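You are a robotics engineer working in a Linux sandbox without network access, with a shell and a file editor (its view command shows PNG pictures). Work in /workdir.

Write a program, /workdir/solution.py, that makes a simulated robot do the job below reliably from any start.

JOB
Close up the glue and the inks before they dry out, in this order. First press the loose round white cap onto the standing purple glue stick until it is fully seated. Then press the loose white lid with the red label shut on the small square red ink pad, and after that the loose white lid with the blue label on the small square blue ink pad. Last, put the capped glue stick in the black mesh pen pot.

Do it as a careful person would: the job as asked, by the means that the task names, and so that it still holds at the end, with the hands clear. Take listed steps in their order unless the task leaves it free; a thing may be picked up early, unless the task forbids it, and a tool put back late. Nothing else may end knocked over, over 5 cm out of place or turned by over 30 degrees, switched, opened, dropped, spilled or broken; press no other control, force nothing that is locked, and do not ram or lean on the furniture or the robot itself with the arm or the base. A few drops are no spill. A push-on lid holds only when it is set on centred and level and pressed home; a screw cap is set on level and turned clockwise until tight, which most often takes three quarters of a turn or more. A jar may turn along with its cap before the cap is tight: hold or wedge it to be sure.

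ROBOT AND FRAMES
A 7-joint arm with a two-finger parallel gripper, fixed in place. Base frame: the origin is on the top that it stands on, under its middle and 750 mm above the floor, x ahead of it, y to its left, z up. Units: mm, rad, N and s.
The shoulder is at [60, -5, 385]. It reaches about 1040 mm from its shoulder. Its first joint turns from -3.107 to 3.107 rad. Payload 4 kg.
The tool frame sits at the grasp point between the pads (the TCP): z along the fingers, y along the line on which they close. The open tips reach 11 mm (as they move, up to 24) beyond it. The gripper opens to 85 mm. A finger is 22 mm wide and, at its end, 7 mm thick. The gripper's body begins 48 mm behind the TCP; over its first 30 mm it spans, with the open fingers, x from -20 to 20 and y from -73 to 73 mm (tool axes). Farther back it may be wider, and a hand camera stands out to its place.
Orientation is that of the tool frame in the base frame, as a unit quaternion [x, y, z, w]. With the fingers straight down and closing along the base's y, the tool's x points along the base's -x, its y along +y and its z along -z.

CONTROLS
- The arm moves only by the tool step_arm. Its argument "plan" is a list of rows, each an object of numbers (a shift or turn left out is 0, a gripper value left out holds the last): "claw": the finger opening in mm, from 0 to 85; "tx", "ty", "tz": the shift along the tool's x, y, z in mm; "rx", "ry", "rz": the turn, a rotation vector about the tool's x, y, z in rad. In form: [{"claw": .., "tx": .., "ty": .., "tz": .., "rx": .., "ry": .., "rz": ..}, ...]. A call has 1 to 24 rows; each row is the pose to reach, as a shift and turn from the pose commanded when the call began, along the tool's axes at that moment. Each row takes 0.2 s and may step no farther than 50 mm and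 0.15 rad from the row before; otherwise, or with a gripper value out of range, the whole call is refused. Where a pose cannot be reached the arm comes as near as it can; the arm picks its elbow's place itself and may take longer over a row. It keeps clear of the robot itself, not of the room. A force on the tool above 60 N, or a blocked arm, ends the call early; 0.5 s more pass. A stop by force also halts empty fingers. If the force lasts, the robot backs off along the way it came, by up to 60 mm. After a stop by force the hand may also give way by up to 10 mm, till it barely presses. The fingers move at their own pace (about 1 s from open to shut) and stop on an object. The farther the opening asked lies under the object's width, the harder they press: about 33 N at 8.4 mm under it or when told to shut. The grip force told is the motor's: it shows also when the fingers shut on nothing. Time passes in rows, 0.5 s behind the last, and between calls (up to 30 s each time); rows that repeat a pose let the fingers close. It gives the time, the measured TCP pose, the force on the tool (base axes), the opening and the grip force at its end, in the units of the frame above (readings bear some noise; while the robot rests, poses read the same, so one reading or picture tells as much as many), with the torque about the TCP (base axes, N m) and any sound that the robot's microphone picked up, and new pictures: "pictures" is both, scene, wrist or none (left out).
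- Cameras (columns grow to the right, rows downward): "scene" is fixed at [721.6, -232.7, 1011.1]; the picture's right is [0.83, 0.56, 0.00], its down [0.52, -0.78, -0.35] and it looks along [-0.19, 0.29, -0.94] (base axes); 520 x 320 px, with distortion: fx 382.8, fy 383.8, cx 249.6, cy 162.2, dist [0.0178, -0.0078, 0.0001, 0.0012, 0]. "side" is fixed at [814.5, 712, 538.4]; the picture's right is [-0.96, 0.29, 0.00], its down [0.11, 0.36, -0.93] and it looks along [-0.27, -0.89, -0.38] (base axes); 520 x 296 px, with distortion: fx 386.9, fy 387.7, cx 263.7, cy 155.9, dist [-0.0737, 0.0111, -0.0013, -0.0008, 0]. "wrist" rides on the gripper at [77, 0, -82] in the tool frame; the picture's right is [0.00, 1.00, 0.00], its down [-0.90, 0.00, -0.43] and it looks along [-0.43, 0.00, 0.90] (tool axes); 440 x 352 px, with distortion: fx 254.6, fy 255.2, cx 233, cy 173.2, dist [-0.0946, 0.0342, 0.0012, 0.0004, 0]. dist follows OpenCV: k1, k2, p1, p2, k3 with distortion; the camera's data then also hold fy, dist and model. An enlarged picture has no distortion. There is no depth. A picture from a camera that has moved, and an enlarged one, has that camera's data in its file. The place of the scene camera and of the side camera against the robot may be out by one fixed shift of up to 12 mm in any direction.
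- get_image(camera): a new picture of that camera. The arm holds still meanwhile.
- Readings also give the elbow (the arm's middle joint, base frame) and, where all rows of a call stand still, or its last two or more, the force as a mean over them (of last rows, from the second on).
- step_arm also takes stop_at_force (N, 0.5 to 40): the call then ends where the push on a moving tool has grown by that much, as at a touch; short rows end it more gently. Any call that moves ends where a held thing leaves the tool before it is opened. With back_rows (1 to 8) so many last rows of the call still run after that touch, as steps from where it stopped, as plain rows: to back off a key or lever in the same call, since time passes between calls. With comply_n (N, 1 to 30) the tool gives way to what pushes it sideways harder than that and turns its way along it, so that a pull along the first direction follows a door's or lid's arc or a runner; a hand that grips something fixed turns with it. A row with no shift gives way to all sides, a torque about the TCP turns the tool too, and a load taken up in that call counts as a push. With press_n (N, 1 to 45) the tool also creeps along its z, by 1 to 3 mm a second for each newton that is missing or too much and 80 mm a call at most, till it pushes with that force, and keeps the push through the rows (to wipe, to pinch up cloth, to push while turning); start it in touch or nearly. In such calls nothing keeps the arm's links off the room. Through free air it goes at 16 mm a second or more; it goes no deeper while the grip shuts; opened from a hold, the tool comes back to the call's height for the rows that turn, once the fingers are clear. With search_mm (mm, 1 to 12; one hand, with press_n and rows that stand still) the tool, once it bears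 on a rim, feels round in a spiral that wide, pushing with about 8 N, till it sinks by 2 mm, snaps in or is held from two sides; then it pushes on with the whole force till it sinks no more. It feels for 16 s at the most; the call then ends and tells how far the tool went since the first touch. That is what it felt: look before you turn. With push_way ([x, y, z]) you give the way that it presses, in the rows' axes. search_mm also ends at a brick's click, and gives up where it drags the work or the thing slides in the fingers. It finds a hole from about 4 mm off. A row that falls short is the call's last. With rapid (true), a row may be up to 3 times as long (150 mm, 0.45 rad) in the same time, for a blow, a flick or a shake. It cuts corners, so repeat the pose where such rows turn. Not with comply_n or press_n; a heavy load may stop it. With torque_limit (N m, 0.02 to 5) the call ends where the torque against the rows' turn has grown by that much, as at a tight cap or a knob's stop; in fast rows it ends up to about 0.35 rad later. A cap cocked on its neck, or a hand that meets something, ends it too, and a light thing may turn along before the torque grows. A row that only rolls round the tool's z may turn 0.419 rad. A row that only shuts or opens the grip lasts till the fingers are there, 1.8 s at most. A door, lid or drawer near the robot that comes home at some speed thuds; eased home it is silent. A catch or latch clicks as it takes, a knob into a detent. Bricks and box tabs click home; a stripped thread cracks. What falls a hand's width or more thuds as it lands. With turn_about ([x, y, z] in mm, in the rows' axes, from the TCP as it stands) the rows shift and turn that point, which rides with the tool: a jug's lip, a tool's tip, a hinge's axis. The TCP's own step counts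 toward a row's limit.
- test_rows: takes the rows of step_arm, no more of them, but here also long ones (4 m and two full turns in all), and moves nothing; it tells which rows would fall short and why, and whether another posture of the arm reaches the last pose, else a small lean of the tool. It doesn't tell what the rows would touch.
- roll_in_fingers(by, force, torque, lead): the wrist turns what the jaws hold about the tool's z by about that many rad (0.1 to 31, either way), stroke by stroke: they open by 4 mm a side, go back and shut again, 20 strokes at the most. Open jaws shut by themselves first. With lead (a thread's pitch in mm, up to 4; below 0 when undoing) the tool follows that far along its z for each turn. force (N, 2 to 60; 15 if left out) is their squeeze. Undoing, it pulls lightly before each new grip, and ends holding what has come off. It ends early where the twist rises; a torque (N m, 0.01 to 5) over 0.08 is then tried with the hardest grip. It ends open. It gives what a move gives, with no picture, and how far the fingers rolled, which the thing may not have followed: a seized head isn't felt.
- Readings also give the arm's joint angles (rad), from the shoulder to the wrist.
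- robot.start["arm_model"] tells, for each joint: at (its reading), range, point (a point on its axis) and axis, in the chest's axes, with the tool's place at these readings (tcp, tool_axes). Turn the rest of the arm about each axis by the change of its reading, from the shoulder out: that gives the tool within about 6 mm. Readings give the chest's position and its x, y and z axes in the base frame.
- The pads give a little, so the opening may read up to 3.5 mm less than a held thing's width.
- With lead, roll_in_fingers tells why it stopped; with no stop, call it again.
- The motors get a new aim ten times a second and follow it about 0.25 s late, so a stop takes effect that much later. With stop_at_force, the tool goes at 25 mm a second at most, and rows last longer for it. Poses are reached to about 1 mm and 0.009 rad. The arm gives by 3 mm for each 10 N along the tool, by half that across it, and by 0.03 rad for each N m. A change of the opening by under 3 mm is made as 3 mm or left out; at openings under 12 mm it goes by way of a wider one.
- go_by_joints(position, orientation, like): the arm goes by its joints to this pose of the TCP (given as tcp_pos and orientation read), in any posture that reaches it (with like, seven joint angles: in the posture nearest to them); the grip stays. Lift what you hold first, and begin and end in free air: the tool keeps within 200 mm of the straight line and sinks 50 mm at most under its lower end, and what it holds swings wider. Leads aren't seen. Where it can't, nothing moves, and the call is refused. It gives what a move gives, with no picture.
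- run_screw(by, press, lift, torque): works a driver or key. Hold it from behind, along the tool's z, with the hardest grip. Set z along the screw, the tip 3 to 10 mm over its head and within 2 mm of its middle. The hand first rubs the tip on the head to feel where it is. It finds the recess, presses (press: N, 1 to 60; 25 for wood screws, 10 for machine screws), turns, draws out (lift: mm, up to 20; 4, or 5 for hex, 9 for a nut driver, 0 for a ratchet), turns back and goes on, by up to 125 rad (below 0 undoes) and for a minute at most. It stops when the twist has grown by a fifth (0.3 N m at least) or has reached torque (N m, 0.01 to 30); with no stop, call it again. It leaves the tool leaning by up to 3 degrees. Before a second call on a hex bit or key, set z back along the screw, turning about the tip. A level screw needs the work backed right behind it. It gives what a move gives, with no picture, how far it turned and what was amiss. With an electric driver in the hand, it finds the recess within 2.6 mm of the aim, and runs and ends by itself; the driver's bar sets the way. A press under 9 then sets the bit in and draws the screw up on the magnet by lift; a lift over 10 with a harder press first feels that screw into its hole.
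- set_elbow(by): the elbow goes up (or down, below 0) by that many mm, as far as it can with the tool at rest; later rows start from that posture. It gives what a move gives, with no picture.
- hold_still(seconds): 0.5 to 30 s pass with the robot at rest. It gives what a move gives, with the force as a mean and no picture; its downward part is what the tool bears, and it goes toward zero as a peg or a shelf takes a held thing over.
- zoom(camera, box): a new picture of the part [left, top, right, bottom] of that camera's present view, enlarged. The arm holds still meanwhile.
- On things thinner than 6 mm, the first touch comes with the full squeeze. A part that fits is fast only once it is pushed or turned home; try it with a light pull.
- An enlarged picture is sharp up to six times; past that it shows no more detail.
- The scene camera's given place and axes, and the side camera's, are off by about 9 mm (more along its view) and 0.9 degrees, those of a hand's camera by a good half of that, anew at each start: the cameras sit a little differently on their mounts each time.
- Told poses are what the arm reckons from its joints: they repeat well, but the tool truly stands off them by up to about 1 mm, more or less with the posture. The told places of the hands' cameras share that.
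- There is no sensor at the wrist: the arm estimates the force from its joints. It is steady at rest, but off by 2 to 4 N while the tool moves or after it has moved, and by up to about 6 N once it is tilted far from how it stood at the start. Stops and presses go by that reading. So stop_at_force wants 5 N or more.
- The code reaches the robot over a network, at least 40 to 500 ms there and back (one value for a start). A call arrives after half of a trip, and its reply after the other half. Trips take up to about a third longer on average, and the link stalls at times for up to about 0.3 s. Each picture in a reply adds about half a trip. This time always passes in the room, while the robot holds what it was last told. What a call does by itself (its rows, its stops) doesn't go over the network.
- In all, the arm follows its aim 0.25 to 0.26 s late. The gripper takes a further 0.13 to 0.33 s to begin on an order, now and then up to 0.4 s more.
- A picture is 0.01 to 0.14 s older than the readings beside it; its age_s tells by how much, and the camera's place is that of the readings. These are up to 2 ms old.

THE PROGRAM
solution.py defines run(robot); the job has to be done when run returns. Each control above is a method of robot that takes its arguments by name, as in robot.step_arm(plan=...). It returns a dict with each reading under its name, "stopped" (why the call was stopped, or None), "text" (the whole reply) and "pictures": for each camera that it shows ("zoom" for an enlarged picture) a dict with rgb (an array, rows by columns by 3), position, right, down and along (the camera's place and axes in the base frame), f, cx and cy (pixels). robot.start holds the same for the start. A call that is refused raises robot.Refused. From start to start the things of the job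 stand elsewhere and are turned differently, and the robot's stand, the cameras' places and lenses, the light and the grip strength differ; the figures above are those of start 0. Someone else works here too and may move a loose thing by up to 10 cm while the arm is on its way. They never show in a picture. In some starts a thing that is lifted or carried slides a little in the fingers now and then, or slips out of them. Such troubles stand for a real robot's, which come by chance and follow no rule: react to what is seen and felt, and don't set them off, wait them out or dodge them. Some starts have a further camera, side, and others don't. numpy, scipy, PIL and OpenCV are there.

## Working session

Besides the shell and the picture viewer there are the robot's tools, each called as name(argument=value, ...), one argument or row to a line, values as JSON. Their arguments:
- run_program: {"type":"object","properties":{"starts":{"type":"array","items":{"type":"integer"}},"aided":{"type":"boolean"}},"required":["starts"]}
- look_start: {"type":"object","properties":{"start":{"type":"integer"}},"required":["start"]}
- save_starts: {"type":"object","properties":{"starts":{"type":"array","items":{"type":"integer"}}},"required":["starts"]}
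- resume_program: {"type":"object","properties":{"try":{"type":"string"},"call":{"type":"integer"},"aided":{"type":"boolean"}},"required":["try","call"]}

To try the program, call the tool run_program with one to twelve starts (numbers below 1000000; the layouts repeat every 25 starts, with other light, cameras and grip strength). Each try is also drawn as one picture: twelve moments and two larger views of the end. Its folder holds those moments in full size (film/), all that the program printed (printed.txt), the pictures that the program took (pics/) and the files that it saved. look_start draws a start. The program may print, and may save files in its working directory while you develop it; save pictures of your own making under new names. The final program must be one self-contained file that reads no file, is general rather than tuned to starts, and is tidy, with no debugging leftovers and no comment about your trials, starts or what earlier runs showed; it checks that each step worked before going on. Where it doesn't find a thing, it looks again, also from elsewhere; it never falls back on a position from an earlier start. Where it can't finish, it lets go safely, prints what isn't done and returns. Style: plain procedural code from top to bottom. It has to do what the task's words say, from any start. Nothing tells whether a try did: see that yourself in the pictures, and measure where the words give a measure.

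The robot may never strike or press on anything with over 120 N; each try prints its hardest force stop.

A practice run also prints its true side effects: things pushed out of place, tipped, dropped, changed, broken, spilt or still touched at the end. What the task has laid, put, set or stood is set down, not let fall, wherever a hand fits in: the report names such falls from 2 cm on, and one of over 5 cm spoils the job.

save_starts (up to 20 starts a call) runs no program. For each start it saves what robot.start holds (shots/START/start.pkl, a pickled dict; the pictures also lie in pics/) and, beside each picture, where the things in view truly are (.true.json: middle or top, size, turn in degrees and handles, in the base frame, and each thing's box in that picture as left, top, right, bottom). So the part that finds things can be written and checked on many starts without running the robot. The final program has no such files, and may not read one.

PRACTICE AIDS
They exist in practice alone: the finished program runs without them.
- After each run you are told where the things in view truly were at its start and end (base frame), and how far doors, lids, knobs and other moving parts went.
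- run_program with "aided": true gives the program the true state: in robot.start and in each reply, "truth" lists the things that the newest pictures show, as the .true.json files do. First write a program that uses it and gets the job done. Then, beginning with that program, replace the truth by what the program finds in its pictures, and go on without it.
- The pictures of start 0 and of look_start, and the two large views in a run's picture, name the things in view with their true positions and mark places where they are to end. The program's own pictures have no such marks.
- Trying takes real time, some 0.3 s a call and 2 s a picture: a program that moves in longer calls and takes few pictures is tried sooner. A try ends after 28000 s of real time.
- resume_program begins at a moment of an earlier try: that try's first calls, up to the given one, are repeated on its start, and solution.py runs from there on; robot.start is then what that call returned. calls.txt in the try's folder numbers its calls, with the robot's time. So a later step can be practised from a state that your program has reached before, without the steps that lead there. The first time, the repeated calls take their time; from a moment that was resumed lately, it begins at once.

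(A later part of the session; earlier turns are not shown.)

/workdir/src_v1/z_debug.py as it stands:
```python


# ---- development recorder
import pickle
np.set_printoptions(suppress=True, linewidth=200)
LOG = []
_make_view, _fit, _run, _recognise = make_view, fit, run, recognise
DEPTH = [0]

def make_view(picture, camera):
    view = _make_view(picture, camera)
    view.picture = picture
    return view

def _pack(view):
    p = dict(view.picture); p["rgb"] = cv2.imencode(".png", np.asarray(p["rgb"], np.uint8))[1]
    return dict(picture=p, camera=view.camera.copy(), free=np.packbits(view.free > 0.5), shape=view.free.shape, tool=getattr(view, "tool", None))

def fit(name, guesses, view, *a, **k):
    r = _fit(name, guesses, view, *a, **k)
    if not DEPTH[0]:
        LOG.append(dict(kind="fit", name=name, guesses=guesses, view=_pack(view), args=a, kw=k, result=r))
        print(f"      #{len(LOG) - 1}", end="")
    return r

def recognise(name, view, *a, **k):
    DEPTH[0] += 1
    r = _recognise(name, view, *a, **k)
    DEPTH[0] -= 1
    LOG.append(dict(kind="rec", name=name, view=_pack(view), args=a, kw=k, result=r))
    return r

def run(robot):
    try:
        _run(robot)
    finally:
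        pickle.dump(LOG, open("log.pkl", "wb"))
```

```bash
cd /workdir && cat src/e_task.py src/z_debug.py
```

```text
# ---------------------------------------------------------------- planning grasps

LEANS = np.radians(np.arange(-25, 66, 5))


def pad_points(width):
    """Points over a finger's pad, in the tool frame and midway between the fingers."""
    x, z = np.meshgrid(np.linspace(-11, 11, 23), np.linspace(0, 37, 38))
    on_pad = np.hypot(np.maximum(np.abs(x) - 7.5, 0), np.maximum(3.5 - z, 0)) <= 3.5
    return np.column_stack([x[on_pad], 0 * x[on_pad], fingertip(width) - z[on_pad]])


def grasp_pose(place, heading, lean, width, foot, top):
    """The tool pose whose pads reach down to the foot height and are centred on a place below the top."""
    axes = hand_axes(heading, lean)
    points = carry_points(axes, pad_points(width))
    height = foot - points[:, 2].min()
    centre = points[points[:, 2] + height < top].mean(0)
    return shift(place[0] - centre[0], place[1] - centre[1], height) @ axes


def grasp_cost(job, tool, width, points):
    cost = strain(tool, width + 14, points)
    if cost < np.inf:
        cost += 0.3 * strain(tool @ shift(z=-45), width + 14, points)
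    return cost + 4 * sum(alike(tool, failed, 8) for failed in job.failed)


def upright_grasps(job, name):
    """Ways to hold an upright thing above its foot, as (cost, tool pose, opening), best first."""
    frame, kind = job.places[name], THINGS[name]
    points = obstacles(job, name, HOME[name].base if over_base(job, name, frame, 25) else None)
    if kind.shape is LID:
        foot, top = 2, 10.5
        ways = [(yaw_of(frame) + k * np.pi / 4, *((64, 5) if k % 2 else (50, 0))) for k in range(8)]
    else:
        foot, top = kind.hold - 7.5, kind.height - 1
        ways = [(bearing(frame[:3, 3]) + k * np.pi / 12, 25, 0) for k in range(-9, 10)]
    options = []
    for heading, width, extra in ways:
        for lean in LEANS:
            tool = grasp_pose(frame[:3, 3], heading, lean, width, frame[2, 3] + foot, frame[2, 3] + top)
            options.append((extra + grasp_cost(job, tool, width, points), tool, width))
    return cheapest_first(options)


def seat_options(job, name, grip, width):
    """The seats that can be reached with this grip, as (cost, seat), best first."""
    base = HOME[name].base
    points = obstacles(job, name, None if base == "pot" else base)
    rise = THINGS[base].height - HOME[name].seat + 15
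    options = []
    for seat in seats(job, name):
        tool = seat @ inverse(grip)
        cost = strain(tool, width + 10, points)
        options.append((cost + 0.3 * strain(shift(z=rise) @ tool, width, points) if cost < np.inf else cost, seat))
    return cheapest_first(options)


def plan_grasp(job, name):
    """The grasp that suits both the place of a thing and its base, as (tool pose, opening), or None."""
    best, plan = np.inf, None
    for cost, tool, width in upright_grasps(job, name):
        if cost < best:
            for seat_cost, _ in seat_options(job, name, inverse(tool) @ job.places[name], width)[:1]:
                if cost + seat_cost < best:
                    best, plan = cost + seat_cost, (tool, width)
    return plan


def turning_grasps(job, name, frame):
    """Ways to hold a fallen thing and give it a quarter turn toward upright, as (cost, tool pose, new attitude)."""
    kind, points = THINGS[name], obstacles(job, name)
    if abs(frame[2, 2]) < 0.7:
        headings = np.arctan2(frame[1, 2], frame[0, 2]) + np.radians([0, 180])
    else:
        headings = yaw_of(frame) + np.radians(np.arange(0, 360, 90 if kind.shape is LID else 30))
    options = []
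    for heading in headings:
        for lean, swing in np.radians([(-25, 90), (-35, 90), (55, -90), (65, -90)]):
            axes = hand_axes(heading, lean)
            quarter = hand_axes(heading, lean + swing) @ inverse(axes)
            landed = resting(name, quarter @ frame)
            if landed[2, 2] < frame[2, 2] + 0.5:
                continue
            tool = shift(*carry_points(frame, kind.hold * UP)) @ axes @ shift(z=8 - fingertip(kind.width))
            for rest, upward in ((frame, UP), (landed, quarter[2, :3])):
                lowest = carry_points(rest @ inverse(frame) @ tool, pad_points(kind.width))[:, 2].min()
                tool = shift(*max(0, 2.5 - lowest) * upward) @ tool
            options.append((grasp_cost(job, tool, kind.width, points), tool, landed))
    return cheapest_first(options)


def landings(job, name, attitude, grip, near):
    """Free places to set a thing down in this attitude, as (cost, pose), best first."""
    points, rest, width = obstacles(job, name), resting(name, attitude), THINGS[name].width
    options = []
    for spot in job.spots + [near]:
        if cdist([spot], points[:, :2]).min() > width / 2 + 22:
            for yaw in np.radians(np.arange(0, 360, 30)):
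                frame = shift(*spot) @ turn(z=yaw) @ rest
                options.append((strain(frame @ inverse(grip), width + 10, points) + np.linalg.norm(spot - near) / 200, frame))
    return cheapest_first(options)


# ---------------------------------------------------------------- taking and setting down

def back_off(job, distance=45, claw=None):
    move(job, [job.tool @ shift(z=-distance)], claw)


def take(job, name, tool, width):
    """Pick a thing up with this grasp. Tells whether it is in the hand."""
    planned = job.places[name]
    if not travel(job, tool @ shift(z=-45), width + 14):
        job.failed.append(tool)
        return False
    frame = measure(job, name, planned)
    if frame is None or apart(frame, planned) > 12 or np.linalg.norm(rotation_vector(inverse(planned) @ frame)) > 0.2:
        return False
    job.places[name] = frame
    tool = shift(*middle(name, frame) - middle(name, planned)) @ tool
    reached = move(job, [tool @ shift(z=-36)]) and feel_way(job, tool[:3, 3] - job.tool[:3, 3])
    if reached:
        set_fingers(job, width - 9)
    if not reached or abs(job.width - width) > 4:
        job.failed.append(tool)
        set_fingers(job, width + 14)
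        back_off(job)
        return False
    if bulk(name, frame)[:, 2].min() < 5:
        job.spots.append(middle(name, frame)[:2])
    job.grip = inverse(job.tool) @ job.places.pop(name)
    job.grip[1, 3] = 0
    job.held, job.held_width = name, job.width
    return True


def lower(job, distance, pace=4):
    """Down until the load bears on something, and take the push off it again."""
    aim = job.tool[2, 3] - distance
    feel_way(job, -distance * UP, pace)
    if not job.stopped and job.tool[2, 3] > aim + 2:
        step(job, [shift(z=job.tool[2, 3] - aim - 2) @ job.tool])


def let_go(job):
    if job.held:
        job.places[job.held] = job.tool @ job.grip
        job.held = None
        set_fingers(job, job.held_width + 10)
        back_off(job)


def put_down(job, frame):
    """Set the load on the table in this pose, or, failing that, straight down."""
    name = job.held
    if frame is not None and travel(job, shift(z=16) @ frame @ inverse(job.grip)) and job.held and measure_grip(job):
        move(job, [shift(z=8) @ frame @ inverse(job.grip)])
    if job.held:
        lower(job, bulk(name, job.tool @ job.grip)[:, 2].min() + 6)
        let_go(job)
    job.tumbled.add(name)


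def set_aside(job):
    """Put the load down on a free part of the table, upright if the grip allows it."""
    if job.held:
        frame = job.tool @ job.grip
        options = (landings(job, job.held, UPRIGHT, job.grip, job.spots[-1])
                   or landings(job, job.held, frame, job.grip, job.spots[-1]))
        put_down(job, options[0][1] if options else None)


def turn_over(job, name):
    """Give a fallen thing a quarter turn toward upright. Tells whether there is a way to."""
    frame = job.places[name]
    options = [(cost + landing_cost, tool, landing) for cost, tool, landed in turning_grasps(job, name, frame)[:12]
               for landing_cost, landing in landings(job, name, landed, inverse(tool) @ frame, middle(name, frame)[:2])]
    for _, tool, landing in cheapest_first(options):
        if is_upright(landing) or turning_grasps(job, name, landing):
            if take(job, name, tool, THINGS[name].width):
                put_down(job, landing)
            return True
    return False


def line_up(job, goal, slack):
    """Bring the tool right onto the goal; the joints stick on small steps, so come down on it afresh."""
    for attempt in range(7):
        miss = goal[:3, 3] - job.tool[:3, 3]
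        if job.stopped or np.hypot(*miss[:2]) < slack * (1 + 0.1 * attempt):
            return
        aim = shift(*miss * (1 if attempt == 0 else 0.7)) @ job.tool
        above = shift(z=7) @ aim
        step(job, [shift(z=6) @ job.tool, shift(*2 * unit(np.r_[-miss[:2], 0])) @ above, above, shift(z=3.5) @ aim, aim, aim])


def aim_at_base(job):
    """Carry the load to just over its base and measure both. Gives the tool pose that seats it, or None."""
    name = job.held
    base, above = THINGS[HOME[name].base], THINGS[HOME[name].base].height - HOME[name].seat
    options = seat_options(job, name, job.grip, job.width)
    if not options:
        return None
    seat = options[0][1]
    tool = seat @ inverse(job.grip)
    backward = -unit(tool[:3, 0] * [1, 1, 0]) * (base.width * (0.6 + 0.65 * np.hypot(*tool[:2, 2])) + 8)
    if not (travel(job, shift(*backward + (above + 14) * UP) @ tool) and job.held):
        return None
    frame = measure(job, HOME[name].base, job.places[HOME[name].base])
    if frame is None or not is_upright(frame):
        return None
    job.places[HOME[name].base] = frame
    seat = min(seats(job, name), key=lambda other: np.linalg.norm(other[:3, :3] - seat[:3, :3]))
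    for _ in range(3):
        tool = seat @ inverse(job.grip)
        move(job, [shift(z=above + 14) @ tool, shift(z=above + 7) @ tool])
        if not (job.held and measure_grip(job)):
            return None
        if alike(tool, seat @ inverse(job.grip)):
            return seat @ inverse(job.grip)
        if strain(seat @ inverse(job.grip), job.width, obstacles(job, HOME[name].base)) == np.inf:
            return None
    return None


def set_on_base(job):
    """Lower the load onto its base, centred and level, and let go. Tells whether it sits there."""
    name, home = job.held, HOME[job.held]
    above, entry = THINGS[home.base].height - home.seat, home.entry - home.seat
    lost = 0
    for attempt in range(10):
        goal = aim_at_base(job)
        if goal is None:
            lost += 1
            if lost < 3 and job.held and locate(job, home.base) and job.held and is_upright(job.places[home.base]):
                continue
            break
        if attempt > 2:
            goal = shift(*0.7 * turn(z=2.4 * attempt)[:3, 0]) @ goal
        job.sounds = ""
        move(job, [shift(z=above + 7) @ goal, shift(z=entry + 3.5) @ goal, shift(z=entry) @ goal])
        line_up(job, shift(z=entry) @ goal, home.slack)
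        if job.held:
            lower(job, entry + 5, 1.5)
        if not job.held:
            break
        if job.tool[2, 3] - goal[2, 3] < (4 if home.base == "pot" else 2.6):
            let_go(job)
            return True
        move(job, [shift(z=goal[2, 3] + above + 14 - job.tool[2, 3]) @ job.tool])
        if not job.held:
            break
    set_aside(job)
    return False


def carry_home(job, name):
    plan = plan_grasp(job, name)
    return plan is not None and take(job, name, *plan) and set_on_base(job)


# ---------------------------------------------------------------- the job

def snapped(job):
    return job.sounds.rfind("snap") > job.sounds.rfind("pop")


def press_home(job, name):
    """Press on the middle of a cap or lid with the shut fingers. Tells whether it snapped home."""
    frame = measure(job, name, job.places[name])
    if frame is None or not over_base(job, name, frame, 6):
        return False
    job.places[name] = frame
    top = carry_points(frame, THINGS[name].height * UP)
    points = obstacles(job, name, HOME[name].base)
    tools = [grasp_pose(top, bearing(top) + heading, lean, 0, top[2], top[2] + 0.6)
             for heading in np.radians(np.arange(-90, 91, 15)) for lean in LEANS]
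    options = cheapest_first((strain(tool, 0, points) + 0.3 * strain(shift(z=30) @ tool, 0, points), tool) for tool in tools)
    if not options or not travel(job, shift(z=10) @ options[0][1], 0):
        return False
    line_up(job, shift(z=10) @ options[0][1], 1.0)
    feel_way(job, -15 * UP)
    touch = job.tool.copy()
    for force in range(10, 46, 5):
        done = snapped(job)
        drift = np.r_[job.tool[:2, 3] - touch[:2, 3], 0]
        step(job, [shift(*-drift) @ job.tool] * 3, press_n=force, push_way=(-job.tool[2, :3]).tolist())
        if done and force >= 30 or job.stopped:
            break
    release(job, touch)
    back_off(job, 35, 60)
    return snapped(job)


def release(job, touch):
    for _ in range(8):
        step(job, [shift(z=z) @ job.tool for z in (6, 12)])
        if job.tool[2, 3] > touch[2, 3] + 6:
            break


def stand_up(job, name):
    """Find a thing, and stand it up if it has fallen over. Tells whether it stands."""
    for _ in range(7):
        if not locate(job, name):
            return False
        if is_upright(job.places[name]):
            return True
        if not turn_over(job, name):
            return False
    return False


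def close(job, name):
    """Set a cap or lid on its base and press it home. Tells whether it holds."""
    home, pressed = HOME[name], False
    job.sounds = ""
    for _ in range(7):
        covered = name in job.tumbled and over_base(job, name, job.places[name], 35)
        if not ((covered or stand_up(job, home.base)) and stand_up(job, name)):
            return False
        frame = job.places[name]
        in_place = over_base(job, name, frame, 3) and abs(frame[2, 3] - home.seat) < 4
        pressed = (in_place and not pressed) or carry_home(job, name)
        if pressed:
            if press_home(job, name):
                return True
            job.tumbled.add(name)
    return False


def stick_in_pot(job):
    """Look whether the stick's purple hides part of the pot's floor."""
    pot = job.places["pot"]
    if not look_at(job, middle("pot", pot)):
        return False
    view = zoom_on(job, "wrist", bulk("pot", pot), 5)
    floor = rings(round_levels(*[(radius, 4.3) for radius in range(4, 38, 4)]))
    floor = floor[unhidden("pot", floor, carry_points(inverse(pot), view.camera[:3, 3]))]
    return len(floor) > 0 and sample(view.colours["purple"], project(view, carry_points(pot, floor))).mean() > 0.04


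def stow_stick(job):
    """Stand the capped stick in the pot. Tells whether it is there."""
    for _ in range(6):
        if not (locate(job, "pot") and stand_up(job, "capped stick")):
            return False
        carry_home(job, "capped stick")
        if stick_in_pot(job):
            return True
    return False


def get_ready(job):
    """Turn the camera outward, calibrate it, and find where the things are."""
    step(job, [job.tool @ turn(z=job.joints[6] * t) for t in np.linspace(0, 1, 11)[1:]])
    mounts = [(None, calibrate(job), job.mount)]
    for lookout in LOOKOUTS[:3]:
        if mounts[-1][1] < 0.88 and travel(job, lookout):
            mounts.append((None, calibrate(job), job.mount))
    job.mount = best_first(mounts)[0][2]
    search(job, ["pot", "stick", "blue pad", "blue lid", "red pad", "red lid", "cap"])


def run(robot):
    pictures = robot.start["pictures"]
    job = SimpleNamespace(robot=robot, places={}, spots=[], failed=[], tumbled=set(), held=None, sounds="")
    note(job, robot.start)
    job.lenses = {camera: make_view(pictures[camera], camera_pose(pictures[camera]))
                  for camera in ("scene", "side", "wrist") if camera in pictures}
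    job.mount = job.told_mount = inverse(job.tool) @ camera_pose(pictures["wrist"])

    to_do = ["cap the glue stick", "shut the red ink pad", "shut the blue ink pad", "put the glue stick in the pot"]
    get_ready(job)
    for name in ("cap", "red lid", "blue lid"):
        if not close(job, name):
            break
        to_do.pop(0)
        if name == "cap":
            job.places["capped stick"] = shift(*job.places.pop("cap")[:2, 3])
            del job.places["stick"]
    else:
        if stow_stick(job):
            to_do.pop(0)
    set_aside(job)
    move(job, [raised(job, job.tool)])
    print("Not done: " + "; ".join(to_do) + "." if to_do else "The job is done.")


# ---- development recorder
import pickle, time as _time
np.set_printoptions(suppress=True, linewidth=200, precision=2)
LOG, OUT, DEPTH, LEVEL = [], [], [0], [0]
def say(*a): OUT.append("  " * LEVEL[0] + " ".join(str(x) for x in a))
def fr(f): return "None" if f is None else f"{f[:3, 3].round(1)} up{f[2, 2]:.2f} yaw{np.degrees(yaw_of(f)):.0f}"
def lean_of(t):
    s, w = swing_and_twist(t); return f"swing{np.degrees(s[:2]).round()} twist{np.degrees(w):.0f}"
_make_view, _fit, _run, _recognise, _step, _note = make_view, fit, run, recognise, step, note

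def make_view(picture, camera):
    view = _make_view(picture, camera)
    view.picture = picture
    return view

def _pack(view):
    if not hasattr(view, "packed"):
        p = dict(view.picture); p["rgb"] = cv2.imencode(".png", np.asarray(p["rgb"], np.uint8))[1]
        view.packed = dict(picture=p, camera=view.camera.copy(), free=np.packbits(view.free > 0.5), shape=view.free.shape, tool=getattr(view, "tool", None))
    return view.packed

def fit(name, guesses, view, *a, **k):
    r = _fit(name, guesses, view, *a, **k)
    if not DEPTH[0]:
        LOG.append(dict(kind="fit", name=name, guesses=guesses, view=_pack(view), args=a, kw=k, result=r))
        say(f"#{len(LOG) - 1} fit {name} {'W' if hasattr(view, 'tool') else 'F'} {r[1]:.2f} c{colour_match(name, r[0], view):.2f} {fr(r[0])}")
    return r

def recognise(name, view, *a, **k):
    DEPTH[0] += 1
    r = _recognise(name, view, *a, **k)
    DEPTH[0] -= 1
    LOG.append(dict(kind="rec", name=name, view=_pack(view), args=a, kw=k, result=r))
    if a[1] < 1000 and a[1] != 120: say(f"#{len(LOG) - 1} rec {name}", *[f"| {s:.2f} {fr(f)}" for f, s in r[:2]])
    return r

def step(job, poses, claw=None, **options):
    _step(job, poses, claw, **options)
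    if options or job.stopped:
        say("step", {k: v for k, v in options.items() if k != "push_way"}, job.tool[:3, 3], "F", job.force, job.sounds, (job.stopped or "")[:100])

def _wrap(fname, before=None, after=None):
    f = globals()[fname]
    def g(job, *a, **k):
        say(fname, before(job, *a) if before else " ".join(x for x in a if isinstance(x, str)))
        LEVEL[0] += 1
        try: r = f(job, *a, **k)
        finally: LEVEL[0] -= 1
        if after: say(" ->", fname, after(job, r, *a))
        return r
    globals()[fname] = g

for _n in ("visit", "search", "stick_in_pot", "close", "stow_stick", "press_home", "turn_over", "set_on_base"):
    _wrap(_n, after=lambda job, r, *a: r)
_wrap("set_aside"); _wrap("let_go"); _wrap("go_by_joints", lambda job, g: f"{job.joints} {fr(job.tool)} {fr(g)}", lambda job, r, *a: r)
_wrap("calibrate", after=lambda job, r: f"{r:.2f} {job.mount[:3, 3]}")
_wrap("take", lambda job, n, t, w: f"{n} {fr(t)} {lean_of(t)} w{w}", lambda job, r, *a: f"{r} {job.width}")
_wrap("put_down", lambda job, f: fr(f) + (" " + lean_of(f @ inverse(job.grip)) if f is not None else ""))
_wrap("line_up", lambda job, g, s: (job.tool[:3, 3] - g[:3, 3]), lambda job, r, g, s: job.tool[:3, 3] - g[:3, 3])
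_wrap("aim_at_base", after=lambda job, r: fr(r) + (" " + lean_of(r) if r is not None else ""))
_mg = measure_grip
def measure_grip(job):
    g = job.grip; r = _mg(job); c = job.grip @ inverse(g)
    say("grip", r, job.grip[:3, 3] - g[:3, 3], np.degrees(rotation_vector(c)).round(1), job.width)
    return r

def run(robot):
    try:
        _run(robot)
    finally:
        pickle.dump(LOG, open("log.pkl", "wb"))
        open("out.txt", "w").write("\n".join(OUT) + "\n")
```

run_program(
  starts=[6],
)

```text
start 6: the program ran to its end; ended at 205 s after 174 calls; force stops 0; side effects: none; picture: runs/014_start6/film.png
truly, at the start (base frame, mm): purple glue stick middle [473.0, 93.0, 44.0], turned 167.0 degrees; red ink pad middle [508.0, 188.0, 10.0], turned 115.0 degrees; blue ink pad middle [501.0, -85.0, 10.0], turned -135.0 degrees; pen pot middle [269.0, 178.0, 49.0], turned -87.0 degrees; blue ink pad lid middle [610.0, 10.0, 6.0], turned 0.0 degrees; purple glue stick cap middle [390.0, 100.0, 15.0], turned 0.0 degrees; red ink pad lid middle [620.0, 150.0, 6.0], turned 0.0 degrees; small acrylic block middle [470.0, 286.0, 12.0], turned 5.0 degrees; stamp scrubbing pad middle [760.0, 220.0, 7.0], turned 0.0 degrees
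truly, at the end (base frame, mm): purple glue stick middle [269.0, 178.0, 48.0], turned -177.0 degrees; red ink pad middle [505.0, 188.0, 10.0], turned 114.0 degrees; blue ink pad middle [500.0, -86.0, 10.0], turned -135.0 degrees; pen pot middle [269.0, 178.0, 49.0], turned -87.0 degrees; purple glue stick cap middle [269.0, 178.0, 87.0], turned -22.0 degrees; white card scrap middle [339.0, 283.0, 0.0], its own corners [[285.0, 241.0, 0.0], [393.0, 241.0, 0.0], [394.0, 325.0, 0.0], [286.0, 325.0, 0.0]], 100% lying open; small acrylic block middle [470.0, 286.0, 12.0], turned 5.0 degrees; red ink pad lid middle [505.0, 188.0, 18.0], turned 25.0 degrees; dog stamp middle [451.0, 372.0, 19.0], turned 0.0 degrees; large acrylic block middle [453.0, 373.0, 9.0], turned -180.0 degrees; black ink pad middle [553.0, 380.0, 11.0], turned -19.0 degrees; black ink pad lid middle [553.0, 380.0, 6.0], turned -19.0 degrees; blue ink pad lid middle [500.0, -86.0, 18.0], turned -45.0 degrees; stamping platform lid middle [-90.0, 245.0, 14.0], turned to -0.3 degrees (shut 0.0, open 180.0); woof word stamp middle [-85.0, 265.0, 10.0], turned 180.0 degrees; kraft card offcut middle [-10.0, 425.0, 0.0], its own corners [[-50.0, 431.0, 0.0], [5.0, 388.0, 0.0], [30.0, 419.0, 0.0], [-25.0, 462.0, 0.0]], 100% lying open
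truly, parts that move: stamp case lid turns from 0 (shut) to 178 (open) degrees: -0 at the start, -0 to -0 on the way, -0 at the end; mister pump head slides from 0 (shut) to 5 (open) mm: -0 at the start, -0 to -0 on the way, -0 at the end; stamping platform lid turns from 0 (shut) to 180 (open) degrees: -0.3 at the start, -0.3 to -0.3 on the way, -0.3 at the end
The job is done.
```

```bash
cd /workdir && cat runs/014_start6/out.txt
```

```text
calibrate 
 -> calibrate 0.96 [ 80.39  -1.08 -89.05]
search 
  #4 fit pot F 0.46 c0.75 [285.1 160.4   0.2] up1.00 yaw8
  #5 rec pot | 0.49 [285.3 160.4   0.2] up1.00 yaw-0
  #10 fit stick F 0.66 c0.88 [492.1  70.4   0.1] up1.00 yaw-7
  #19 fit blue lid F 0.48 c0.92 [631.1 -16.1   0.3] up1.00 yaw-0
  #20 rec blue lid | 0.50 [631.1 -16.    0.2] up1.00 yaw-0
  #25 fit red pad F 0.53 c0.99 [528.8 166.7   0.4] up1.00 yaw24
  #26 rec red pad | 0.48 [528.9 166.7   0.2] up1.00 yaw23
  #31 fit red lid F 0.51 c0.90 [642.5 126.7   0.3] up1.00 yaw-0
  #32 rec red lid | 0.52 [642.5 126.5   0.2] up1.00 yaw-0 | 0.51 [642.5 126.7   0.3] up1.00 yaw-0
  #37 fit cap F 0.92 c1.00 [407.9  78.4   0.2] up1.00 yaw-8
  #38 fit cap F 0.38 c0.99 [625.1 139.9  -0. ] up1.00 yaw-0
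  #39 rec cap | 0.34 [651.1 123.8  -0. ] up1.00 yaw-0 | 0.24 [625. 139.  -0.] up1.00 yaw-0
  #40 fit cap F 0.44 c0.99 [624.2   3.   -0. ] up1.00 yaw0
  #41 rec cap | 0.33 [613.7  -1.5   0. ] up1.00 yaw0 | 0.26 [634.4 -15.1   0. ] up1.00 yaw-0
  visit pot
    #42 rec pot | 0.45 [270.8 177.9   0.1] up1.00 yaw0 | 0.08 [419.5  89.1   0. ] up1.00 yaw-0
    #43 fit pot W 0.45 c0.49 [269.1 177.    0.5] up1.00 yaw-0
    #44 rec pot | 0.45 [269.1 177.    0.4] up1.00 yaw-0
   -> visit True
  visit stick
    #46 rec stick | 0.64 [473.7  92.   -0.1] up1.00 yaw0 | 0.17 [600.6  17.6   0.1] up1.00 yaw-0
    #47 fit stick W 0.68 c0.79 [473.1  91.6   0.1] up1.00 yaw-8
   -> visit True
  visit blue lid
    #50 rec blue lid | 0.67 [610.3   8.5   0. ] up1.00 yaw0 | 0.30 [533.1 -68.7  -0. ] up1.00 yaw-47
    #51 fit blue lid W 0.90 c0.90 [610.2   8.3   0.3] up1.00 yaw0
   -> visit True
  visit red pad
    #54 rec red pad | 0.59 [508.1 187.7  -0. ] up1.00 yaw25 | 0.20 [620.  155.8   0. ] up1.00 yaw1
    #55 fit red pad W 0.74 c0.97 [508.2 186.5  -0. ] up1.00 yaw25
   -> visit True
  visit red lid
    #58 rec red lid | 0.65 [621.2 148.2   0. ] up1.00 yaw-0 | 0.64 [621.2 148.2   0. ] up1.00 yaw0
    #59 fit red lid W 0.89 c0.91 [620.7 148.5   0.3] up1.00 yaw-0
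   -> visit True
  visit cap
    #62 rec cap | 0.78 [389.8  98.7  -0. ] up1.00 yaw-0 | 0.38 [461.7  88.9  -0.2] up1.00 yaw-0
    #63 fit cap W 0.93 c1.00 [390.1  98.4  -0.1] up1.00 yaw0
   -> visit True
  #68 fit blue pad F 0.74 c0.93 [ 497.9 -112.6    0.1] up1.00 yaw44
  visit blue pad
    #71 rec blue pad | 0.63 [500.9 -86.   -0.2] up1.00 yaw44 | 0.20 [608.7   9.1   0.1] up1.00 yaw0
    #72 fit blue pad W 0.72 c0.94 [500.6 -86.7  -0.3] up1.00 yaw45
   -> visit True
 -> search True
close cap
  visit stick
    #74 rec stick | 0.59 [473.1  91.9  -0. ] up1.00 yaw-0
    #75 fit stick W 0.67 c0.75 [473.3  91.4   0.4] up1.00 yaw-8
   -> visit True
  visit cap
    #78 rec cap | 0.80 [390.   98.8   0. ] up1.00 yaw-0 | 0.56 [466.   83.8   0.1] up1.00 yaw0
    #79 fit cap W 0.89 c1.00 [390.3  98.4  -0.1] up1.00 yaw8
   -> visit True
  take cap [390.3  98.4  31.3] up-1.00 yaw47 swing[0. 0.] twist-30 w25
    #80 fit cap W 0.89 c1.00 [390.2  98.5   0.4] up1.00 yaw0
    step {'stop_at_force': 7} [390.7  98.6  31.8] F [ 2.1 -1.   0.9]  
   -> take True 24.6
  set_on_base 
    aim_at_base 
      #81 fit stick W 0.67 c0.72 [472.8  91.6   0.3] up1.00 yaw-8
      #82 fit cap W 0.84 c0.67 [471.9  91.5  93.8] up1.00 yaw-38
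      grip True [0.2  0.03 0.35] [ 0.3  0.1 -0. ] 24.6
     -> aim_at_base [472.8  91.7 100. ] up-1.00 yaw8 swing[-0. -0.] twist5
    line_up [ 0.88 -0.19  0.35]
     -> line_up [-0.32  0.11  0.15]
    step {'stop_at_force': 7} [472.9  91.6 101.3] F [ 1.  -0.5  1.5]  stopped in row 13: the force on the tool changed by as much as was asked; the commanded pose now lie
    let_go 
   -> set_on_base True
  press_home cap
    #83 fit cap W 0.81 c1.00 [473.   91.4  69.4] up1.00 yaw-47
    line_up [ 0.04  0.12 -0.64]
     -> line_up [ 0.04  0.12 -0.64]
    step {'stop_at_force': 7} [473.1  90.9 122.4] F [0.1 0.7 3. ]  stopped in row 3: the force on the tool changed by as much as was asked; the commanded pose now lies
    step {'press_n': 10} [473.7  90.8 122.1] F [-1.4  0.6 10.7]  
    step {'press_n': 15} [473.5  91.1 121.9] F [-2.6 -0.2 15. ]  
    step {'press_n': 20} [473.4  90.8 121.7] F [-3.1  0.6 19. ]  
    step {'press_n': 25} [473.8  90.7 121.5] F [-3.5  0.1 25.4]  
    step {'press_n': 30} [473.2  91.4 120.7] F [-4.1  0.  28.2] heard: snap 
    step {'press_n': 35} [473.5  91.4 120.6] F [-5.3 -0.2 34.9] heard: snap 
   -> press_home True
 -> close True
close red lid
  visit red pad
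    #86 rec red pad | 0.57 [508.5 187.6  -0. ] up1.00 yaw25 | 0.21 [620.2 155.5   0.2] up1.00 yaw0
    #87 fit red pad W 0.76 c0.99 [508.4 186.5   0. ] up1.00 yaw25
   -> visit True
  visit red lid
    #90 rec red lid | 0.64 [620.3 148.9   0. ] up1.00 yaw1 | 0.28 [544.4 193.   -0.1] up1.00 yaw-70
    #91 fit red lid W 0.89 c0.91 [620.5 148.5   0.4] up1.00 yaw0
   -> visit True
  take red lid [620.5 148.5  23.3] up-1.00 yaw0 swing[ 0. -0.] twist15 w50
    #92 fit red lid W 0.86 c0.91 [619.8 148.5   0.2] up1.00 yaw0
    step {'stop_at_force': 7} [620.2 147.9  23.1] F [ 0.  -2.   0.6]  
   -> take True 49.9
  set_on_base 
    aim_at_base 
      #93 fit red pad W 0.61 c0.99 [507.8 186.6   0.4] up1.00 yaw25
      #94 fit red lid W 0.95 c0.68 [508.3 187.2  27.6] up1.00 yaw25
      grip True [0.24 0.01 0.27] [-0.1  0.2  0.1] 49.9
     -> aim_at_base [508.2 186.8  36. ] up-1.00 yaw25 swing[-0. -0.] twist-2
    line_up [ 0.47 -0.48  0.34]
     -> line_up [-0.43  0.32 -0.16]
    step {'stop_at_force': 7} [508.1 187.5  37. ] F [ 0.2 -0.2  0.8]  stopped in row 7: the force on the tool changed by as much as was asked; the commanded pose now lies
    let_go 
   -> set_on_base True
  press_home red lid
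    #95 fit red lid W 0.81 c0.79 [507.6 187.6  13.8] up1.00 yaw25
    line_up [ 0.29 -0.06 -0.15]
     -> line_up [ 0.29 -0.06 -0.15]
    step {'stop_at_force': 7} [507.7 186.8  49.4] F [ 0.5 -1.6  1.6]  stopped in row 3: the force on the tool changed by as much as was asked; the commanded pose now lies
    step {'press_n': 10} [508.7 187.3  48.9] F [ 0.  -2.6  9.3]  
    step {'press_n': 15} [508.4 187.3  47.8] F [ 0.4 -2.5 13.6] heard: snap 
    step {'press_n': 20} [508.4 187.3  47.7] F [-0.5 -2.1 20.8] heard: snap 
    step {'press_n': 25} [508.6 187.3  47.6] F [-1.  -1.3 24.6] heard: snap 
    step {'press_n': 30} [508.7 187.4  47.6] F [-1.4 -2.5 30.5] heard: snap 
   -> press_home True
 -> close True
close blue lid
  visit blue pad
    #98 rec blue pad | 0.54 [501.1 -86.1  -0.1] up1.00 yaw45 | 0.18 [610.9   9.9   0. ] up1.00 yaw82
    #99 fit blue pad W 0.69 c0.94 [500.7 -86.6   0.1] up1.00 yaw45
   -> visit True
  visit blue lid
    #102 rec blue lid | 0.66 [610.5   9.    0. ] up1.00 yaw0 | 0.29 [532.7 -68.    0. ] up1.00 yaw-49
    #103 fit blue lid W 0.91 c0.91 [610.1   8.4   0.3] up1.00 yaw-0
   -> visit True
  take blue lid [610.1   8.4  23.2] up-1.00 yaw-0 swing[ 0. -0.] twist1 w50
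    #104 fit blue lid W 0.87 c0.89 [609.9   8.8   0.6] up1.00 yaw0
    step {'stop_at_force': 7} [609.9   9.1  23.1] F [ 1.1 -0.6  0.2]  
   -> take True 49.9
  set_on_base 
    aim_at_base 
      #105 fit blue pad W 0.67 c0.95 [500.4 -86.1   0.6] up1.00 yaw45
      #106 fit blue lid W 0.95 c0.72 [500.2 -86.8  27.6] up1.00 yaw-45
      grip True [0.01 0.05 0.56] [-0.   0.1 -0.4] 49.9
     -> aim_at_base [500.5 -86.2  36. ] up-1.00 yaw-45 swing[ 0. -0.] twist34
    line_up [ 0.32  0.51 -0.49]
     -> line_up [ 0.22 -0.19  0.21]
    step {'stop_at_force': 7} [501.1 -87.   36.9] F [ 0.3 -2.1  0.9]  stopped in row 7: the force on the tool changed by as much as was asked; the commanded pose now lies
    let_go 
   -> set_on_base True
  press_home blue lid
    #107 fit blue lid W 0.83 c0.81 [500.  -86.6  13.5] up1.00 yaw-45
    line_up [-0.34  0.05 -0.96]
     -> line_up [-0.34  0.05 -0.96]
    step {'stop_at_force': 7} [500.1 -85.8  49.5] F [0.3 0.  2.1]  stopped in row 3: the force on the tool changed by as much as was asked; the commanded pose now lies
    step {'press_n': 10} [500.7 -86.   49.1] F [-1.   1.   9.9]  
    step {'press_n': 15} [500.7 -86.1  48.9] F [-2.1  1.6 15.8]  
    step {'press_n': 20} [500.5 -85.9  47.8] F [-2.8  0.  19.2] heard: snap 
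    step {'press_n': 25} [500.6 -86.   47.7] F [-3.1  1.2 24.5] heard: snap 
    step {'press_n': 30} [500.7 -86.1  47.6] F [-3.4  1.1 30.7] heard: snap 
   -> press_home True
 -> close True
stow_stick 
  visit pot
    #109 rec pot | 0.42 [267.7 177.4  -0.2] up1.00 yaw-0
    #110 fit pot W 0.50 c0.55 [269.  176.9   0.3] up1.00 yaw-0
    #111 rec pot | 0.51 [269.  176.9   0.4] up1.00 yaw0
   -> visit True
  visit capped stick
    #113 rec capped stick | 0.54 [473.6  92.3   0.1] up1.00 yaw0 | 0.14 [514.1 -37.7  -0. ] up1.00 yaw-0
    #114 fit capped stick W 0.62 c0.64 [474.1  91.6   0.4] up1.00 yaw-8
   -> visit True
  take capped stick [475.1  91.8 100.3] up-1.00 yaw12 swing[ 0. -5.] twist0 w25
    #115 fit capped stick W 0.62 c0.66 [473.9  91.9   0.7] up1.00 yaw-8
    step {'stop_at_force': 7} [474.8  92.3 100.3] F [1.1 0.3 0.9] heard: snap 
   -> take True 25.0
  set_on_base 
    aim_at_base 
      #116 fit pot W 0.66 c0.94 [269.4 177.4   0.5] up1.00 yaw8
      #117 fit capped stick W 0.91 c0.81 [269.9 177.  104. ] up1.00 yaw8
      grip True [ 0.12 -0.01  0.02] [ 0.2  0.  -0.1] 25.0
     -> aim_at_base [270.3 177.9 104.3] up-1.00 yaw28 swing[ 1. -5.] twist12
    line_up [-0.05  0.34  0.47]
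     -> line_up [-0.05  0.34  0.47]
    step {'stop_at_force': 7} [270.2 178.1 104.3] F [ 1.1 -0.5  2.8]  stopped in row 24: the force on the tool changed by as much as was asked; the commanded pose now lie
    let_go 
   -> set_on_base True
  stick_in_pot 
   -> stick_in_pot True
 -> stow_stick True
set_aside 
```

View /workdir/runs/014_start6/film.png

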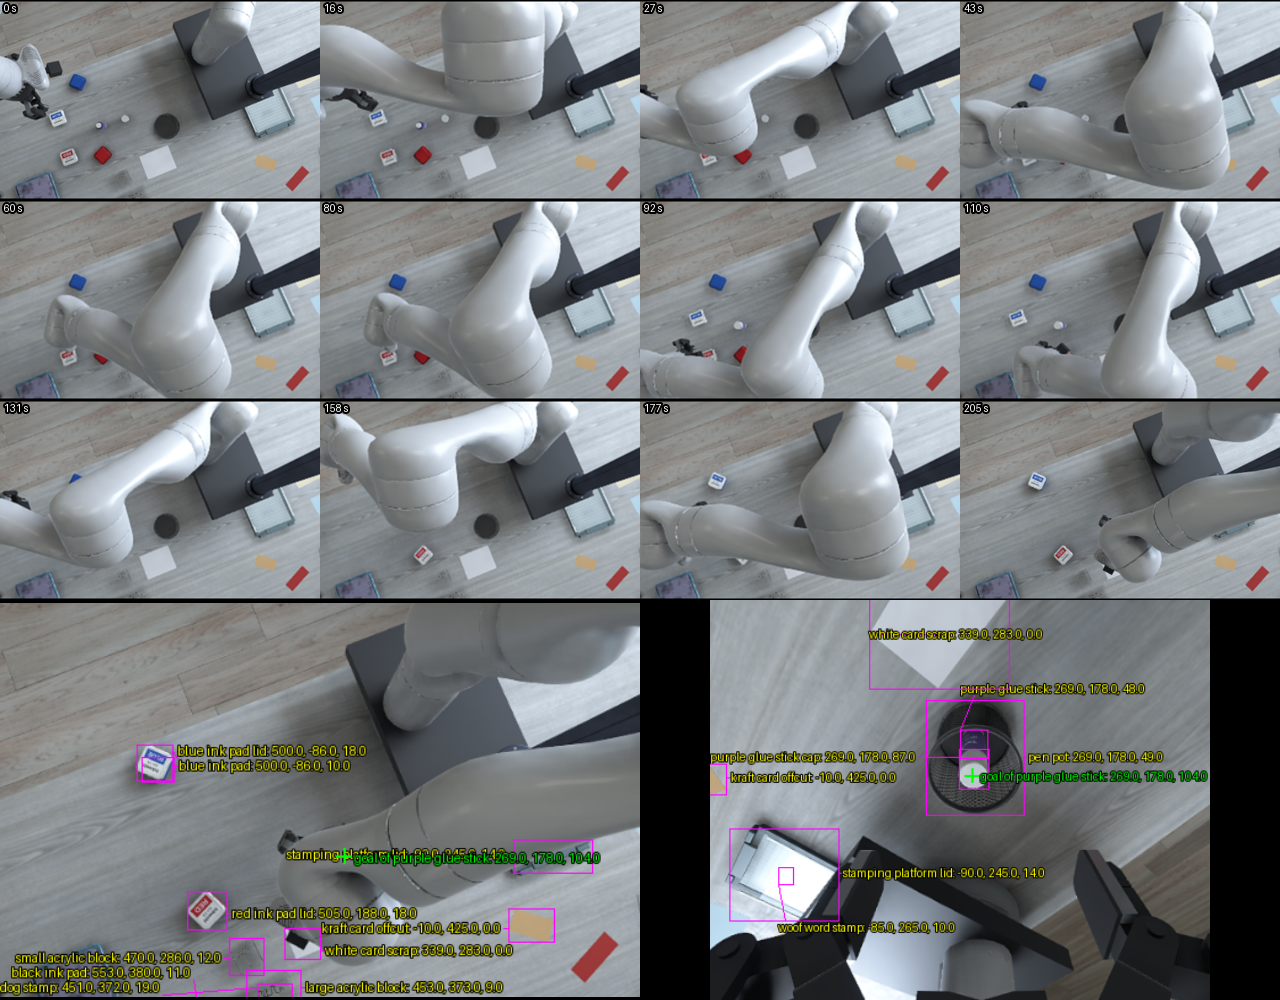

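run_program(
  starts=[11,2,5,14],
)

```text
start 11: the program ran to its end; ended at 213 s after 187 calls; force stops 0; side effects: none; picture: runs/015_start11/film.png
truly, at the start (base frame, mm): purple glue stick middle [377.0, 260.0, 44.0], turned -19.0 degrees; red ink pad middle [720.0, -45.0, 10.0], turned 149.0 degrees; blue ink pad middle [966.0, 34.0, 10.0], turned -80.0 degrees; pen pot middle [400.0, 117.0, 49.0], turned -43.0 degrees; kraft card offcut middle [240.0, 425.0, 0.0], its own corners [[200.0, 431.0, 0.0], [255.0, 388.0, 0.0], [280.0, 419.0, 0.0], [225.0, 462.0, 0.0]], 100% lying open; brown ink pad lid middle [538.0, 522.0, 18.0], turned 33.0 degrees; brown ink pad middle [538.0, 522.0, 10.0], turned 33.0 degrees; gift box roof middle [240.0, 651.0, 69.0], turned to -0.0 degrees (shut 0.0, open 200.0); white card scrap middle [589.0, 283.0, 0.0], its own corners [[535.0, 241.0, 0.0], [643.0, 241.0, 0.0], [644.0, 325.0, 0.0], [536.0, 325.0, 0.0]], 100% lying open; red marker middle [425.0, 623.0, 6.0], turned 93.0 degrees; stamping platform lid middle [160.0, 245.0, 14.0], turned to -0.3 degrees (shut 0.0, open 180.0); red marker cap middle [483.0, 628.0, 7.0], turned 93.0 degrees; stamping platform middle [160.0, 249.0, 9.0], turned 0.0 degrees; red card offcut middle [160.0, 515.0, 0.0], its own corners [[125.0, 482.0, 0.0], [208.0, 519.0, 0.0], [195.0, 548.0, 0.0], [112.0, 511.0, 0.0]], 100% lying open; brown marker middle [431.0, 655.0, 6.0], turned 86.0 degrees; gold ink pad lid middle [628.0, 556.0, 18.0], turned -21.0 degrees
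truly, at the end (base frame, mm): purple glue stick middle [398.0, 117.0, 48.0], turned -48.0 degrees; red ink pad middle [714.0, -43.0, 10.0], turned 149.0 degrees; blue ink pad middle [971.0, 34.0, 10.0], turned -80.0 degrees; pen pot middle [400.0, 117.0, 49.0], turned -43.0 degrees; purple glue stick cap middle [398.0, 117.0, 87.0], turned -4.0 degrees; white card scrap middle [589.0, 283.0, 0.0], its own corners [[535.0, 241.0, 0.0], [643.0, 241.0, 0.0], [644.0, 325.0, 0.0], [536.0, 325.0, 0.0]], 100% lying open; stamping platform lid middle [160.0, 245.0, 14.0], turned to -0.3 degrees (shut 0.0, open 180.0); woof word stamp middle [165.0, 265.0, 10.0], turned 180.0 degrees; stamping platform middle [160.0, 249.0, 9.0], turned 0.0 degrees; red ink pad lid middle [714.0, -43.0, 18.0], turned -31.0 degrees; small acrylic block middle [720.0, 286.0, 12.0], turned 5.0 degrees; kraft card offcut middle [240.0, 425.0, 0.0], its own corners [[200.0, 431.0, 0.0], [255.0, 388.0, 0.0], [280.0, 419.0, 0.0], [225.0, 462.0, 0.0]], 100% lying open; dog stamp middle [701.0, 372.0, 19.0], turned 0.0 degrees; large acrylic block middle [703.0, 373.0, 9.0], turned -180.0 degrees
truly, parts that move: gift box roof turns from 0 (shut) to 200 (open) degrees: -0 at the start, -0 to -0 on the way, -0 at the end; stamping platform lid turns from 0 (shut) to 180 (open) degrees: -0.3 at the start, -0.3 to -0.3 on the way, -0.3 at the end; stamp case lid turns from 0 (shut) to 178 (open) degrees: -0 at the start, -0 to -0 on the way, -0 at the end; mister pump head slides from 0 (shut) to 5 (open) mm: -0 at the start, -0 to -0 on the way, -0 at the end
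The red lid has slipped out of the fingers.
The job is done.

start 2: the program ran to its end; ended at 300 s after 181 calls; force stops 0; side effects: none; picture: runs/015_start2/film.png
truly, at the start (base frame, mm): purple glue stick middle [372.0, 45.0, 44.0], turned -101.0 degrees; red ink pad middle [977.0, 95.0, 10.0], turned -171.0 degrees; blue ink pad middle [793.0, -97.0, 10.0], turned 120.0 degrees; pen pot middle [280.0, 45.0, 49.0], turned -40.0 degrees; kraft card offcut middle [240.0, 425.0, 0.0], its own corners [[200.0, 431.0, 0.0], [255.0, 388.0, 0.0], [280.0, 419.0, 0.0], [225.0, 462.0, 0.0]], 100% lying open; brown ink pad lid middle [538.0, 522.0, 18.0], turned 33.0 degrees; brown ink pad middle [538.0, 522.0, 10.0], turned 33.0 degrees; red marker middle [425.0, 623.0, 6.0], turned 93.0 degrees; gift box roof middle [240.0, 651.0, 69.0], turned to -0.0 degrees (shut 0.0, open 200.0); white card scrap middle [589.0, 283.0, 0.0], its own corners [[535.0, 241.0, 0.0], [643.0, 241.0, 0.0], [644.0, 325.0, 0.0], [536.0, 325.0, 0.0]], 100% lying open; red marker cap middle [483.0, 628.0, 7.0], turned 93.0 degrees; woof word stamp middle [165.0, 265.0, 10.0], turned 180.0 degrees; brown marker middle [431.0, 655.0, 6.0], turned 86.0 degrees; stamping platform lid middle [160.0, 245.0, 14.0], turned to -0.3 degrees (shut 0.0, open 180.0); gold ink pad lid middle [628.0, 556.0, 18.0], turned -21.0 degrees; brown marker cap middle [489.0, 653.0, 7.0], turned 86.0 degrees
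truly, at the end (base frame, mm): purple glue stick middle [279.0, 45.0, 48.0], turned -87.0 degrees; red ink pad middle [983.0, 94.0, 10.0], turned -166.0 degrees; blue ink pad middle [790.0, -99.0, 10.0], turned 120.0 degrees; pen pot middle [280.0, 45.0, 49.0], turned -40.0 degrees; purple glue stick cap middle [279.0, 45.0, 87.0], turned 13.0 degrees; stamping platform lid middle [160.0, 245.0, 14.0], turned to -0.3 degrees (shut 0.0, open 180.0); stamping platform middle [160.0, 249.0, 9.0], turned 0.0 degrees; woof word stamp middle [165.0, 265.0, 10.0], turned 180.0 degrees; cream card middle [-30.0, 190.0, 0.0], its own corners [[-80.0, 149.0, 0.0], [25.0, 157.0, 0.0], [20.0, 231.0, 0.0], [-85.0, 223.0, 0.0]], 100% lying open; white card scrap middle [589.0, 283.0, 0.0], its own corners [[535.0, 241.0, 0.0], [643.0, 241.0, 0.0], [644.0, 325.0, 0.0], [536.0, 325.0, 0.0]], 100% lying open
truly, parts that move: gift box roof turns from 0 (shut) to 200 (open) degrees: -0 at the start, -0 to -0 on the way, -0 at the end; stamping platform lid turns from 0 (shut) to 180 (open) degrees: -0.3 at the start, -0.3 to -0.3 on the way, -0.3 at the end; stamp case lid turns from 0 (shut) to 178 (open) degrees: -0 at the start, -0 to -0 on the way, -0 at the end
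The job is done.

start 5: the program ran to its end; ended at 241 s after 218 calls; force stops 0; side effects: none; picture: runs/015_start5/film.png
truly, at the start (base frame, mm): purple glue stick middle [864.0, 92.0, 44.0], turned 4.0 degrees; red ink pad middle [571.0, -182.0, 10.0], turned -70.0 degrees; blue ink pad middle [568.0, -79.0, 10.0], turned -114.0 degrees; pen pot middle [820.0, 20.0, 49.0], turned -1.0 degrees; black ink pad middle [496.0, -380.0, 11.0], turned 161.0 degrees; black ink pad lid middle [496.0, -380.0, 6.0], turned 161.0 degrees; small acrylic block middle [580.0, -286.0, 12.0], turned -175.0 degrees; dog stamp middle [598.0, -372.0, 19.0], turned 180.0 degrees; red ink pad lid middle [430.0, -150.0, 6.0], turned 180.0 degrees; bone stamp middle [327.0, -390.0, 6.0], turned 180.0 degrees; large acrylic block middle [597.0, -373.0, 9.0], turned 0.0 degrees; stamp case lid middle [285.0, -369.0, 16.0], turned to -0.0 degrees (shut 0.0, open 178.0); bowl stamp middle [285.0, -344.0, 6.0], turned 180.0 degrees; stamp scrubbing pad middle [290.0, -220.0, 7.0], turned 180.0 degrees; stamp case middle [285.0, -367.0, 5.0], turned 180.0 degrees; mister pump head middle [125.0, -350.0, 111.0], slid to -0.0 (shut 0.0, open 5.0)
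truly, at the end (base frame, mm): purple glue stick middle [823.0, 19.0, 48.0], turned -27.0 degrees; red ink pad middle [571.0, -182.0, 10.0], turned -70.0 degrees; blue ink pad middle [569.0, -78.0, 10.0], turned -114.0 degrees; pen pot middle [820.0, 20.0, 49.0], turned -1.0 degrees; purple glue stick cap middle [823.0, 19.0, 87.0], turned -171.0 degrees; blue ink pad lid middle [569.0, -78.0, 18.0], turned 156.0 degrees; red ink pad lid middle [571.0, -182.0, 18.0], turned -159.0 degrees; white card scrap middle [710.0, -283.0, 0.0], its own corners [[765.0, -242.0, 0.0], [657.0, -241.0, 0.0], [656.0, -325.0, 0.0], [764.0, -326.0, 0.0]], 100% lying open; small acrylic block middle [580.0, -286.0, 12.0], turned -175.0 degrees; dog stamp middle [598.0, -372.0, 19.0], turned 180.0 degrees
truly, parts that move: stamp case lid turns from 0 (shut) to 178 (open) degrees: -0 at the start, -0 to -0 on the way, -0 at the end; mister pump head slides from 0 (shut) to 5 (open) mm: -0 at the start, -0 to -0 on the way, -0 at the end; stamping platform lid turns from 0 (shut) to 180 (open) degrees: -0.3 at the start, -0.3 to -0.3 on the way, -0.3 at the end
The job is done.

start 14: the program ran to its end; ended at 210 s after 175 calls; force stops 0; side effects: none; picture: runs/015_start14/film.png
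truly, at the start (base frame, mm): purple glue stick middle [340.0, 227.0, 44.0], turned 166.0 degrees; red ink pad middle [712.0, 170.0, 10.0], turned 13.0 degrees; blue ink pad middle [914.0, -90.0, 10.0], turned 42.0 degrees; pen pot middle [331.0, 113.0, 49.0], turned -40.0 degrees; brown ink pad lid middle [538.0, 522.0, 18.0], turned 33.0 degrees; kraft card offcut middle [240.0, 425.0, 0.0], its own corners [[200.0, 431.0, 0.0], [255.0, 388.0, 0.0], [280.0, 419.0, 0.0], [225.0, 462.0, 0.0]], 100% lying open; brown ink pad middle [538.0, 522.0, 10.0], turned 33.0 degrees; white card scrap middle [589.0, 283.0, 0.0], its own corners [[535.0, 241.0, 0.0], [643.0, 241.0, 0.0], [644.0, 325.0, 0.0], [536.0, 325.0, 0.0]], 100% lying open; woof word stamp middle [165.0, 265.0, 10.0], turned 180.0 degrees; red marker middle [425.0, 623.0, 6.0], turned 93.0 degrees; stamping platform lid middle [160.0, 245.0, 14.0], turned to -0.3 degrees (shut 0.0, open 180.0); gift box roof middle [240.0, 651.0, 69.0], turned to -0.0 degrees (shut 0.0, open 200.0); stamping platform middle [160.0, 249.0, 9.0], turned 0.0 degrees; red marker cap middle [483.0, 628.0, 7.0], turned 93.0 degrees; gold ink pad lid middle [628.0, 556.0, 18.0], turned -21.0 degrees; dog stamp middle [701.0, 372.0, 19.0], turned 0.0 degrees
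truly, at the end (base frame, mm): purple glue stick middle [330.0, 113.0, 48.0], turned 159.0 degrees; red ink pad middle [709.0, 168.0, 10.0], turned 13.0 degrees; blue ink pad middle [918.0, -91.0, 10.0], turned 42.0 degrees; pen pot middle [331.0, 113.0, 49.0], turned -40.0 degrees; purple glue stick cap middle [330.0, 113.0, 87.0], turned 14.0 degrees; stamping platform lid middle [160.0, 245.0, 14.0], turned to -0.3 degrees (shut 0.0, open 180.0); stamping platform middle [160.0, 249.0, 9.0], turned 0.0 degrees; woof word stamp middle [165.0, 265.0, 10.0], turned 180.0 degrees; white card scrap middle [589.0, 283.0, 0.0], its own corners [[535.0, 241.0, 0.0], [643.0, 241.0, 0.0], [644.0, 325.0, 0.0], [536.0, 325.0, 0.0]], 100% lying open; kraft card offcut middle [240.0, 425.0, 0.0], its own corners [[200.0, 431.0, 0.0], [255.0, 388.0, 0.0], [280.0, 419.0, 0.0], [225.0, 462.0, 0.0]], 100% lying open; red ink pad lid middle [709.0, 168.0, 18.0], turned 13.0 degrees
truly, parts that move: stamping platform lid turns from 0 (shut) to 180 (open) degrees: -0.3 at the start, -0.3 to -0.3 on the way, -0.3 at the end; gift box roof turns from 0 (shut) to 200 (open) degrees: -0 at the start, -0 to -0 on the way, -0 at the end; stamp case lid turns from 0 (shut) to 178 (open) degrees: -0 at the start, -0 to -0 on the way, -0 at the end
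The job is done.
```

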